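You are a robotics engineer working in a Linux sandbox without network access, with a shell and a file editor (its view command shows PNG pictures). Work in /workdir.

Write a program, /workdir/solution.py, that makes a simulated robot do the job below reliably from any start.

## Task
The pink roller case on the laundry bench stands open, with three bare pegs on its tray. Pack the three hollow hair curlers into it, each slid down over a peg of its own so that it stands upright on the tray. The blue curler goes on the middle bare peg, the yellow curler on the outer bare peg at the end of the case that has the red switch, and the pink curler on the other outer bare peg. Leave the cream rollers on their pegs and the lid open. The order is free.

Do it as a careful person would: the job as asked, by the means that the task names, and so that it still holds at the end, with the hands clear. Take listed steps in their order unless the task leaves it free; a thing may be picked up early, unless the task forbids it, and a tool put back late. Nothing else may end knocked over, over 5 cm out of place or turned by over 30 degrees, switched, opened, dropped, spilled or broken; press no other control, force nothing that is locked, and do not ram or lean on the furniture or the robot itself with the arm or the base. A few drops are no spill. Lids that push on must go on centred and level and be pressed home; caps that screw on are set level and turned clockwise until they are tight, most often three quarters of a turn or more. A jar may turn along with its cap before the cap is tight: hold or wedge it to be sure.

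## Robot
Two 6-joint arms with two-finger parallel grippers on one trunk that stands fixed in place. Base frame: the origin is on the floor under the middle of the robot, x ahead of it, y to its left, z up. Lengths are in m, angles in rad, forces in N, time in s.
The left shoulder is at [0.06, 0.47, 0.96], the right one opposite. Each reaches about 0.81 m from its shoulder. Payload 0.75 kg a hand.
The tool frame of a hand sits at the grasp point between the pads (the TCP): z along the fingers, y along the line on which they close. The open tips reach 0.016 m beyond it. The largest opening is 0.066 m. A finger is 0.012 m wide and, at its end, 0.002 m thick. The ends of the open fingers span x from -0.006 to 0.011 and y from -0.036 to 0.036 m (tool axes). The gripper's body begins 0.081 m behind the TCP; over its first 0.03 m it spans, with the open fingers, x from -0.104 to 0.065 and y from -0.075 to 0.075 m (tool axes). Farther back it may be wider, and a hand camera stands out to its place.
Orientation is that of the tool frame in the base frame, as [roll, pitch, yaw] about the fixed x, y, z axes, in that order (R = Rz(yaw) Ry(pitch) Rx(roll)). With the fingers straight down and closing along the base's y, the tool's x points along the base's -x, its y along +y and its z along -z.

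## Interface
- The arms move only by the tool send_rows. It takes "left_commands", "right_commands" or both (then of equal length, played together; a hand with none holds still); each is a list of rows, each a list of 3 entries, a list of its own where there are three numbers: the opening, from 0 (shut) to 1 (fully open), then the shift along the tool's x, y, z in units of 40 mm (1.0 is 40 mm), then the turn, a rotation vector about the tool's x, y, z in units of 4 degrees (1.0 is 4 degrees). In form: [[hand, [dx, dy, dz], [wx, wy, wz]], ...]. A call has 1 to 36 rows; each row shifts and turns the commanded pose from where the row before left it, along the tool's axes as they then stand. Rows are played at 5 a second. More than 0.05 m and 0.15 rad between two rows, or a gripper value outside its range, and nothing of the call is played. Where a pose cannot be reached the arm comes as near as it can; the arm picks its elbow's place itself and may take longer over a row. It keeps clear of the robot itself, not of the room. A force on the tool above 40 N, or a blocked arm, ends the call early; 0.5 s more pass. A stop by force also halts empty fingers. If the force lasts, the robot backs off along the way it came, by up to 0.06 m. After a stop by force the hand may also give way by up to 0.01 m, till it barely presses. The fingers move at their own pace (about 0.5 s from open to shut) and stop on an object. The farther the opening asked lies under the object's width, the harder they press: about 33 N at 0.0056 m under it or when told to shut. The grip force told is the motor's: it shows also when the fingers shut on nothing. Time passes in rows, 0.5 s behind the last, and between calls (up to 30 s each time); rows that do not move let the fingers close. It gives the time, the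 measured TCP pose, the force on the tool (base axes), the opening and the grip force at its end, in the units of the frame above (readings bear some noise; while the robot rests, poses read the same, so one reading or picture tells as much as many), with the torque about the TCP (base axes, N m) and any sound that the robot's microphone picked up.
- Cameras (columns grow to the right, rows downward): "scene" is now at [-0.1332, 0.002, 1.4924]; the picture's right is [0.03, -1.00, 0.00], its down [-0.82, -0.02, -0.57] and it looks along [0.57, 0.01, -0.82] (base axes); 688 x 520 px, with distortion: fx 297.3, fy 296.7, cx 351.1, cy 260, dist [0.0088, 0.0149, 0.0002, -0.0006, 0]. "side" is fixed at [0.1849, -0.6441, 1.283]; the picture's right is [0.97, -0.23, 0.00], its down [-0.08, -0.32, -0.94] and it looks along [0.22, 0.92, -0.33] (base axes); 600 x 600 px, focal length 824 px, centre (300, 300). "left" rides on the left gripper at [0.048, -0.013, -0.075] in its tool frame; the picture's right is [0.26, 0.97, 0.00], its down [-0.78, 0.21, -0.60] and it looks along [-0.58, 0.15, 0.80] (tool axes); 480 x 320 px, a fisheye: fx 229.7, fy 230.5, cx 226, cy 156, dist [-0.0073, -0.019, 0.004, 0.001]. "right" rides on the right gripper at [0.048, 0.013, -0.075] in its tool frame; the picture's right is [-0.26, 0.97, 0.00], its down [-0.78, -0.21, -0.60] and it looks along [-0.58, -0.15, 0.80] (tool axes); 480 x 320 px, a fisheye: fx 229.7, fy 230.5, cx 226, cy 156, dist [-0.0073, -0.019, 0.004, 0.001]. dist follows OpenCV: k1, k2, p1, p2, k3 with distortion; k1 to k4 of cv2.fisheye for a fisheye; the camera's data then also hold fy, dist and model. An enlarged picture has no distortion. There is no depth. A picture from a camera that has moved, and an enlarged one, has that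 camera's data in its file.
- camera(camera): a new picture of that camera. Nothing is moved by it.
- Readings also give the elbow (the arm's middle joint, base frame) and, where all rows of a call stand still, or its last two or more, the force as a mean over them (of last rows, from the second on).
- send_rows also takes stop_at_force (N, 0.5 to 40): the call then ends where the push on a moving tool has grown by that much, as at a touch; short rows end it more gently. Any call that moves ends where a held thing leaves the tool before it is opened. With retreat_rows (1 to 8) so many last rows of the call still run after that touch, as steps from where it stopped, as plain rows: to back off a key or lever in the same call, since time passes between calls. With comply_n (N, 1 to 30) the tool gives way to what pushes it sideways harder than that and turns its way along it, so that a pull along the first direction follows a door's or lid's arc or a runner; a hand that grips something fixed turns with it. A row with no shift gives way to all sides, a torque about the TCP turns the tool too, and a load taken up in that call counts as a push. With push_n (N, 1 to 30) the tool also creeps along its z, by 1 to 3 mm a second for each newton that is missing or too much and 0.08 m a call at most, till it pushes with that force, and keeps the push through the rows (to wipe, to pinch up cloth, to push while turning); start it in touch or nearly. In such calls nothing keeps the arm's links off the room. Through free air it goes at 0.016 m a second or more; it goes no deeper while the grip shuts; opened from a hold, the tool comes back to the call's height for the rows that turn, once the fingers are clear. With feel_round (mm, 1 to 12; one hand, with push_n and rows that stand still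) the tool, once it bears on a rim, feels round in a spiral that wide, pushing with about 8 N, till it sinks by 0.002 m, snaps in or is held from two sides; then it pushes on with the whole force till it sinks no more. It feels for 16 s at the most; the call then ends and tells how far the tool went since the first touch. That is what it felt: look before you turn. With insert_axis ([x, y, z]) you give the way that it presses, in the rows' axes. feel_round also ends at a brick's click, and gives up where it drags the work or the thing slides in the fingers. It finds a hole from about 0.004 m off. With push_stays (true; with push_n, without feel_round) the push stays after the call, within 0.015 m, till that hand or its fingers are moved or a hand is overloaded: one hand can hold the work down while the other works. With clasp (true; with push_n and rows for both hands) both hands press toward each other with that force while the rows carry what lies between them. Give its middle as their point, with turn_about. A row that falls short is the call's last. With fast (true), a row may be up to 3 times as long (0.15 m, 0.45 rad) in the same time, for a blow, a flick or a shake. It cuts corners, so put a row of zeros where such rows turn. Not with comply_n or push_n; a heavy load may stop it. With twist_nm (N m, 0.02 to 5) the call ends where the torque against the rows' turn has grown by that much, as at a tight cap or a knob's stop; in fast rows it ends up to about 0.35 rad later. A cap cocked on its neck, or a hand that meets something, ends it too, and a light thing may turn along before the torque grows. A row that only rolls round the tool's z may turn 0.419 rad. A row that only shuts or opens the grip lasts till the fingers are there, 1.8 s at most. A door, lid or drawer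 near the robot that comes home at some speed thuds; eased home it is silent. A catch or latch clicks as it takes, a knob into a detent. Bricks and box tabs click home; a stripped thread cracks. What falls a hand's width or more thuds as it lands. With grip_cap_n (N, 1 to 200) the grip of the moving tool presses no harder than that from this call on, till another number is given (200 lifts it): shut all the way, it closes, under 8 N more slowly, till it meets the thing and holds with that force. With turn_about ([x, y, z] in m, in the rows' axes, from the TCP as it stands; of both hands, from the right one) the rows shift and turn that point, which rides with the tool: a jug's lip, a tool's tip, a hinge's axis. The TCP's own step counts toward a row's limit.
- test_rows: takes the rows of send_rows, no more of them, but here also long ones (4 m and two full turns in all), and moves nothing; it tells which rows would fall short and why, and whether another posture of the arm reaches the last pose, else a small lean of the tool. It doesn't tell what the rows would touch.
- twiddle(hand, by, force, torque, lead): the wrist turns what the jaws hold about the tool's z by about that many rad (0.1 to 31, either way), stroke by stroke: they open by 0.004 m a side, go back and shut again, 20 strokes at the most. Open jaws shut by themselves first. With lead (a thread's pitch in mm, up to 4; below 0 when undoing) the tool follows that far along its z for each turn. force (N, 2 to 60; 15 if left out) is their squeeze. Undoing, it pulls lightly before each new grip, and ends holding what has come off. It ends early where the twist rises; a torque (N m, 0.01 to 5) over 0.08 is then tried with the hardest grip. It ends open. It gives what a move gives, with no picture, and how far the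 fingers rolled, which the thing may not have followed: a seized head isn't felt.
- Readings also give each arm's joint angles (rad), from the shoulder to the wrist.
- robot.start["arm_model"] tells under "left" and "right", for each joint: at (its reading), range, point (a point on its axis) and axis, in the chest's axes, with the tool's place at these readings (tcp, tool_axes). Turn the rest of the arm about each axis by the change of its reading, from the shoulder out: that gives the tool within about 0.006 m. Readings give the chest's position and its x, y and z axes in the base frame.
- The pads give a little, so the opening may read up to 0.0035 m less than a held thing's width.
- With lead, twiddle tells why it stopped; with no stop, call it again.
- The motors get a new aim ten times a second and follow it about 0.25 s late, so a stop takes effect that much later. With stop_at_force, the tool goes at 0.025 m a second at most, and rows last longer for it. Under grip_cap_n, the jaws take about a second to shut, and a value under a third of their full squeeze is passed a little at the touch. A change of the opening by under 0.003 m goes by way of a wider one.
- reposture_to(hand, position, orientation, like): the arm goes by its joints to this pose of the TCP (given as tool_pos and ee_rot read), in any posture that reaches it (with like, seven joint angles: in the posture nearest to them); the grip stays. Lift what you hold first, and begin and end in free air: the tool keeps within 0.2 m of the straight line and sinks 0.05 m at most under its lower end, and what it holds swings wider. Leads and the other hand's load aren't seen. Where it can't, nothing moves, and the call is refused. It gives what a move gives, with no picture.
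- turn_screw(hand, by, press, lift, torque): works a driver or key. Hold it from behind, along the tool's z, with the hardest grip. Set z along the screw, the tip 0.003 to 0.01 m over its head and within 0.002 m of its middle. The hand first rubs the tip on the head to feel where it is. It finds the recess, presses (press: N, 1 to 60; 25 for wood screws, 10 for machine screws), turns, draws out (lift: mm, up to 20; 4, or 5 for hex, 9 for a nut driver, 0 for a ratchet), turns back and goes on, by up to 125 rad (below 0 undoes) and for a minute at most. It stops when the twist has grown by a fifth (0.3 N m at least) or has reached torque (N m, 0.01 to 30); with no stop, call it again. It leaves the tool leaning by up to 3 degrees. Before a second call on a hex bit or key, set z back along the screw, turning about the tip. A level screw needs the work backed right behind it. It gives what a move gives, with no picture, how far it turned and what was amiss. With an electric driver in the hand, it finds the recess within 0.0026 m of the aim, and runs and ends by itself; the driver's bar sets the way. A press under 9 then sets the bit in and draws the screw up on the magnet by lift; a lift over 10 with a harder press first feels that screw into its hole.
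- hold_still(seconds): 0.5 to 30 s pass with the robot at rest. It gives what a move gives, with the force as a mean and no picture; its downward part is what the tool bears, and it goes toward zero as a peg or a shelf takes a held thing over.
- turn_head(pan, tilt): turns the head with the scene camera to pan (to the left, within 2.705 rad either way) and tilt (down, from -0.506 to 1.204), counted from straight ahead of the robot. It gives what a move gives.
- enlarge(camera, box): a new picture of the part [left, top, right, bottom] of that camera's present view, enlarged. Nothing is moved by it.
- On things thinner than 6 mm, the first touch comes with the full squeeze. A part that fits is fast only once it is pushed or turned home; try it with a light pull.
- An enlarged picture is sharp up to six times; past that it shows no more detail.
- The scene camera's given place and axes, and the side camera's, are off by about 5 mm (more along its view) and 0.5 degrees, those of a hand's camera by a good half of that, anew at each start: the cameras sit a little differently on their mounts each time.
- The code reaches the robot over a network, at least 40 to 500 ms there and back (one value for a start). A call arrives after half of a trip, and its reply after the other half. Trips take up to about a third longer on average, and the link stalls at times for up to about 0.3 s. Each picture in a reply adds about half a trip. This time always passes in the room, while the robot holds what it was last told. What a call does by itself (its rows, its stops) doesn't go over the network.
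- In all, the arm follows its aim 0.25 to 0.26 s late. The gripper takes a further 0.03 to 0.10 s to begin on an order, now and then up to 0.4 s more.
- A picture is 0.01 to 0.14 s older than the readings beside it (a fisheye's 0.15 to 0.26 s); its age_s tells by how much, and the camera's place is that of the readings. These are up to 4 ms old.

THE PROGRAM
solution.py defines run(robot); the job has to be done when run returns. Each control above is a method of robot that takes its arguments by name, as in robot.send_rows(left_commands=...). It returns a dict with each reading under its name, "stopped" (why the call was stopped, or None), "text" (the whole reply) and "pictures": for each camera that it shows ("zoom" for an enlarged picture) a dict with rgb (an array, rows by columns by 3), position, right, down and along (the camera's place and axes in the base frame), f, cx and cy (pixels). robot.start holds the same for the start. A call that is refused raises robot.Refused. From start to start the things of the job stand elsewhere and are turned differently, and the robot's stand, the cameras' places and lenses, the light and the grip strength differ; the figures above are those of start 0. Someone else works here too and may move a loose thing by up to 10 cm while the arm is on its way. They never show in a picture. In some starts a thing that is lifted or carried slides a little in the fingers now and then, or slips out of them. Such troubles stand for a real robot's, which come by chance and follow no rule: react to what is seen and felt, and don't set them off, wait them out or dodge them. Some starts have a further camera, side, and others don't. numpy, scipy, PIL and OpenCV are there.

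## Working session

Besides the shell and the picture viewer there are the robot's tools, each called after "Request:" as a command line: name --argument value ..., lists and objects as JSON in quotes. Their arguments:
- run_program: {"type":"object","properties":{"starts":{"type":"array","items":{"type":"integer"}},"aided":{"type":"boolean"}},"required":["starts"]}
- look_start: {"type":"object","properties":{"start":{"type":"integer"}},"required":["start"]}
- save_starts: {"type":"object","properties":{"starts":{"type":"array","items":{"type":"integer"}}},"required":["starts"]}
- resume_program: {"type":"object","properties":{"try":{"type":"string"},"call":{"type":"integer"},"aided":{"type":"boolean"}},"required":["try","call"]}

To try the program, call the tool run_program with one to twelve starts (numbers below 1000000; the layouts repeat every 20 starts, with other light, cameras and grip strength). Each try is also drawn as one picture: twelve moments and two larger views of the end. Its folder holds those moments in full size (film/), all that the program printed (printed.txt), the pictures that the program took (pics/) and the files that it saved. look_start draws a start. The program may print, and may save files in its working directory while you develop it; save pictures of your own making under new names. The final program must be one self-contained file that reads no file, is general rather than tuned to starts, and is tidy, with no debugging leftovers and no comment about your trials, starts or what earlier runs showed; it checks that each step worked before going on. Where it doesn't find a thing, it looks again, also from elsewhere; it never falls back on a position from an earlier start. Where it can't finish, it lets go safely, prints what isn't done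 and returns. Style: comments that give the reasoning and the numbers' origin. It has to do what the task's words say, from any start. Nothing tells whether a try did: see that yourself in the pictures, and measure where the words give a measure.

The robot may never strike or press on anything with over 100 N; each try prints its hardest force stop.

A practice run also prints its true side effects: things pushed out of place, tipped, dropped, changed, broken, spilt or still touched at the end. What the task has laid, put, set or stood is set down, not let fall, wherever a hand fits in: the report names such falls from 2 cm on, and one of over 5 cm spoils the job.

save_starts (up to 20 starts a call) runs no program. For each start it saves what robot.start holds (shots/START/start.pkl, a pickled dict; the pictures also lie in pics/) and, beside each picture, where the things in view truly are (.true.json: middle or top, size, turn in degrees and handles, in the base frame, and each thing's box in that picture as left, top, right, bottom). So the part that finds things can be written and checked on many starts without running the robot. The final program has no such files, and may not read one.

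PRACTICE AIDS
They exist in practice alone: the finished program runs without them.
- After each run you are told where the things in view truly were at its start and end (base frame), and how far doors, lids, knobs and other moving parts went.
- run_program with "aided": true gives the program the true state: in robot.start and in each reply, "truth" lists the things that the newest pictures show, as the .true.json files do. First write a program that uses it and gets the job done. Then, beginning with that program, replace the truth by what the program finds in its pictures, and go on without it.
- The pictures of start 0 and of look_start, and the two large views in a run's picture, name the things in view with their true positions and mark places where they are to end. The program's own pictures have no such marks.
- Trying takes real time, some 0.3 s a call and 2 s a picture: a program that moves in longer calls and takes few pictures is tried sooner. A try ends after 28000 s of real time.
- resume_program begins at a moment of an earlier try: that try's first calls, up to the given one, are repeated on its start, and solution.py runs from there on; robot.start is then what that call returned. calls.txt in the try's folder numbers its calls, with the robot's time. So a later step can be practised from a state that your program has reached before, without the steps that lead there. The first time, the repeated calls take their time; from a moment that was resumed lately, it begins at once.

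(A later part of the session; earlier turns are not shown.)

View /workdir/v/f15.png

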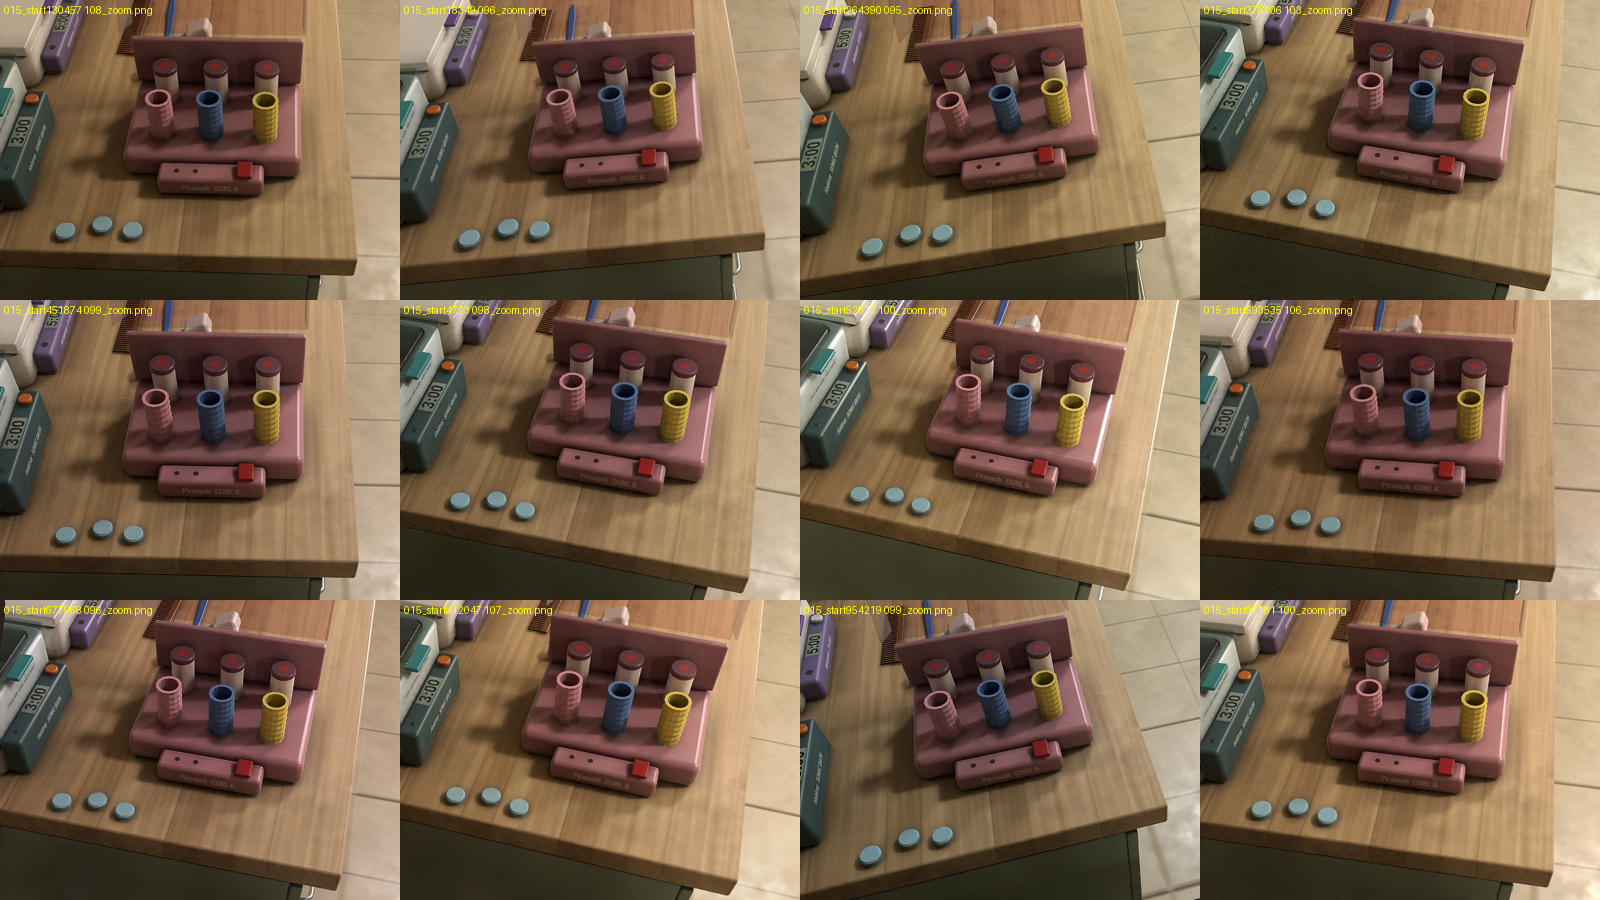

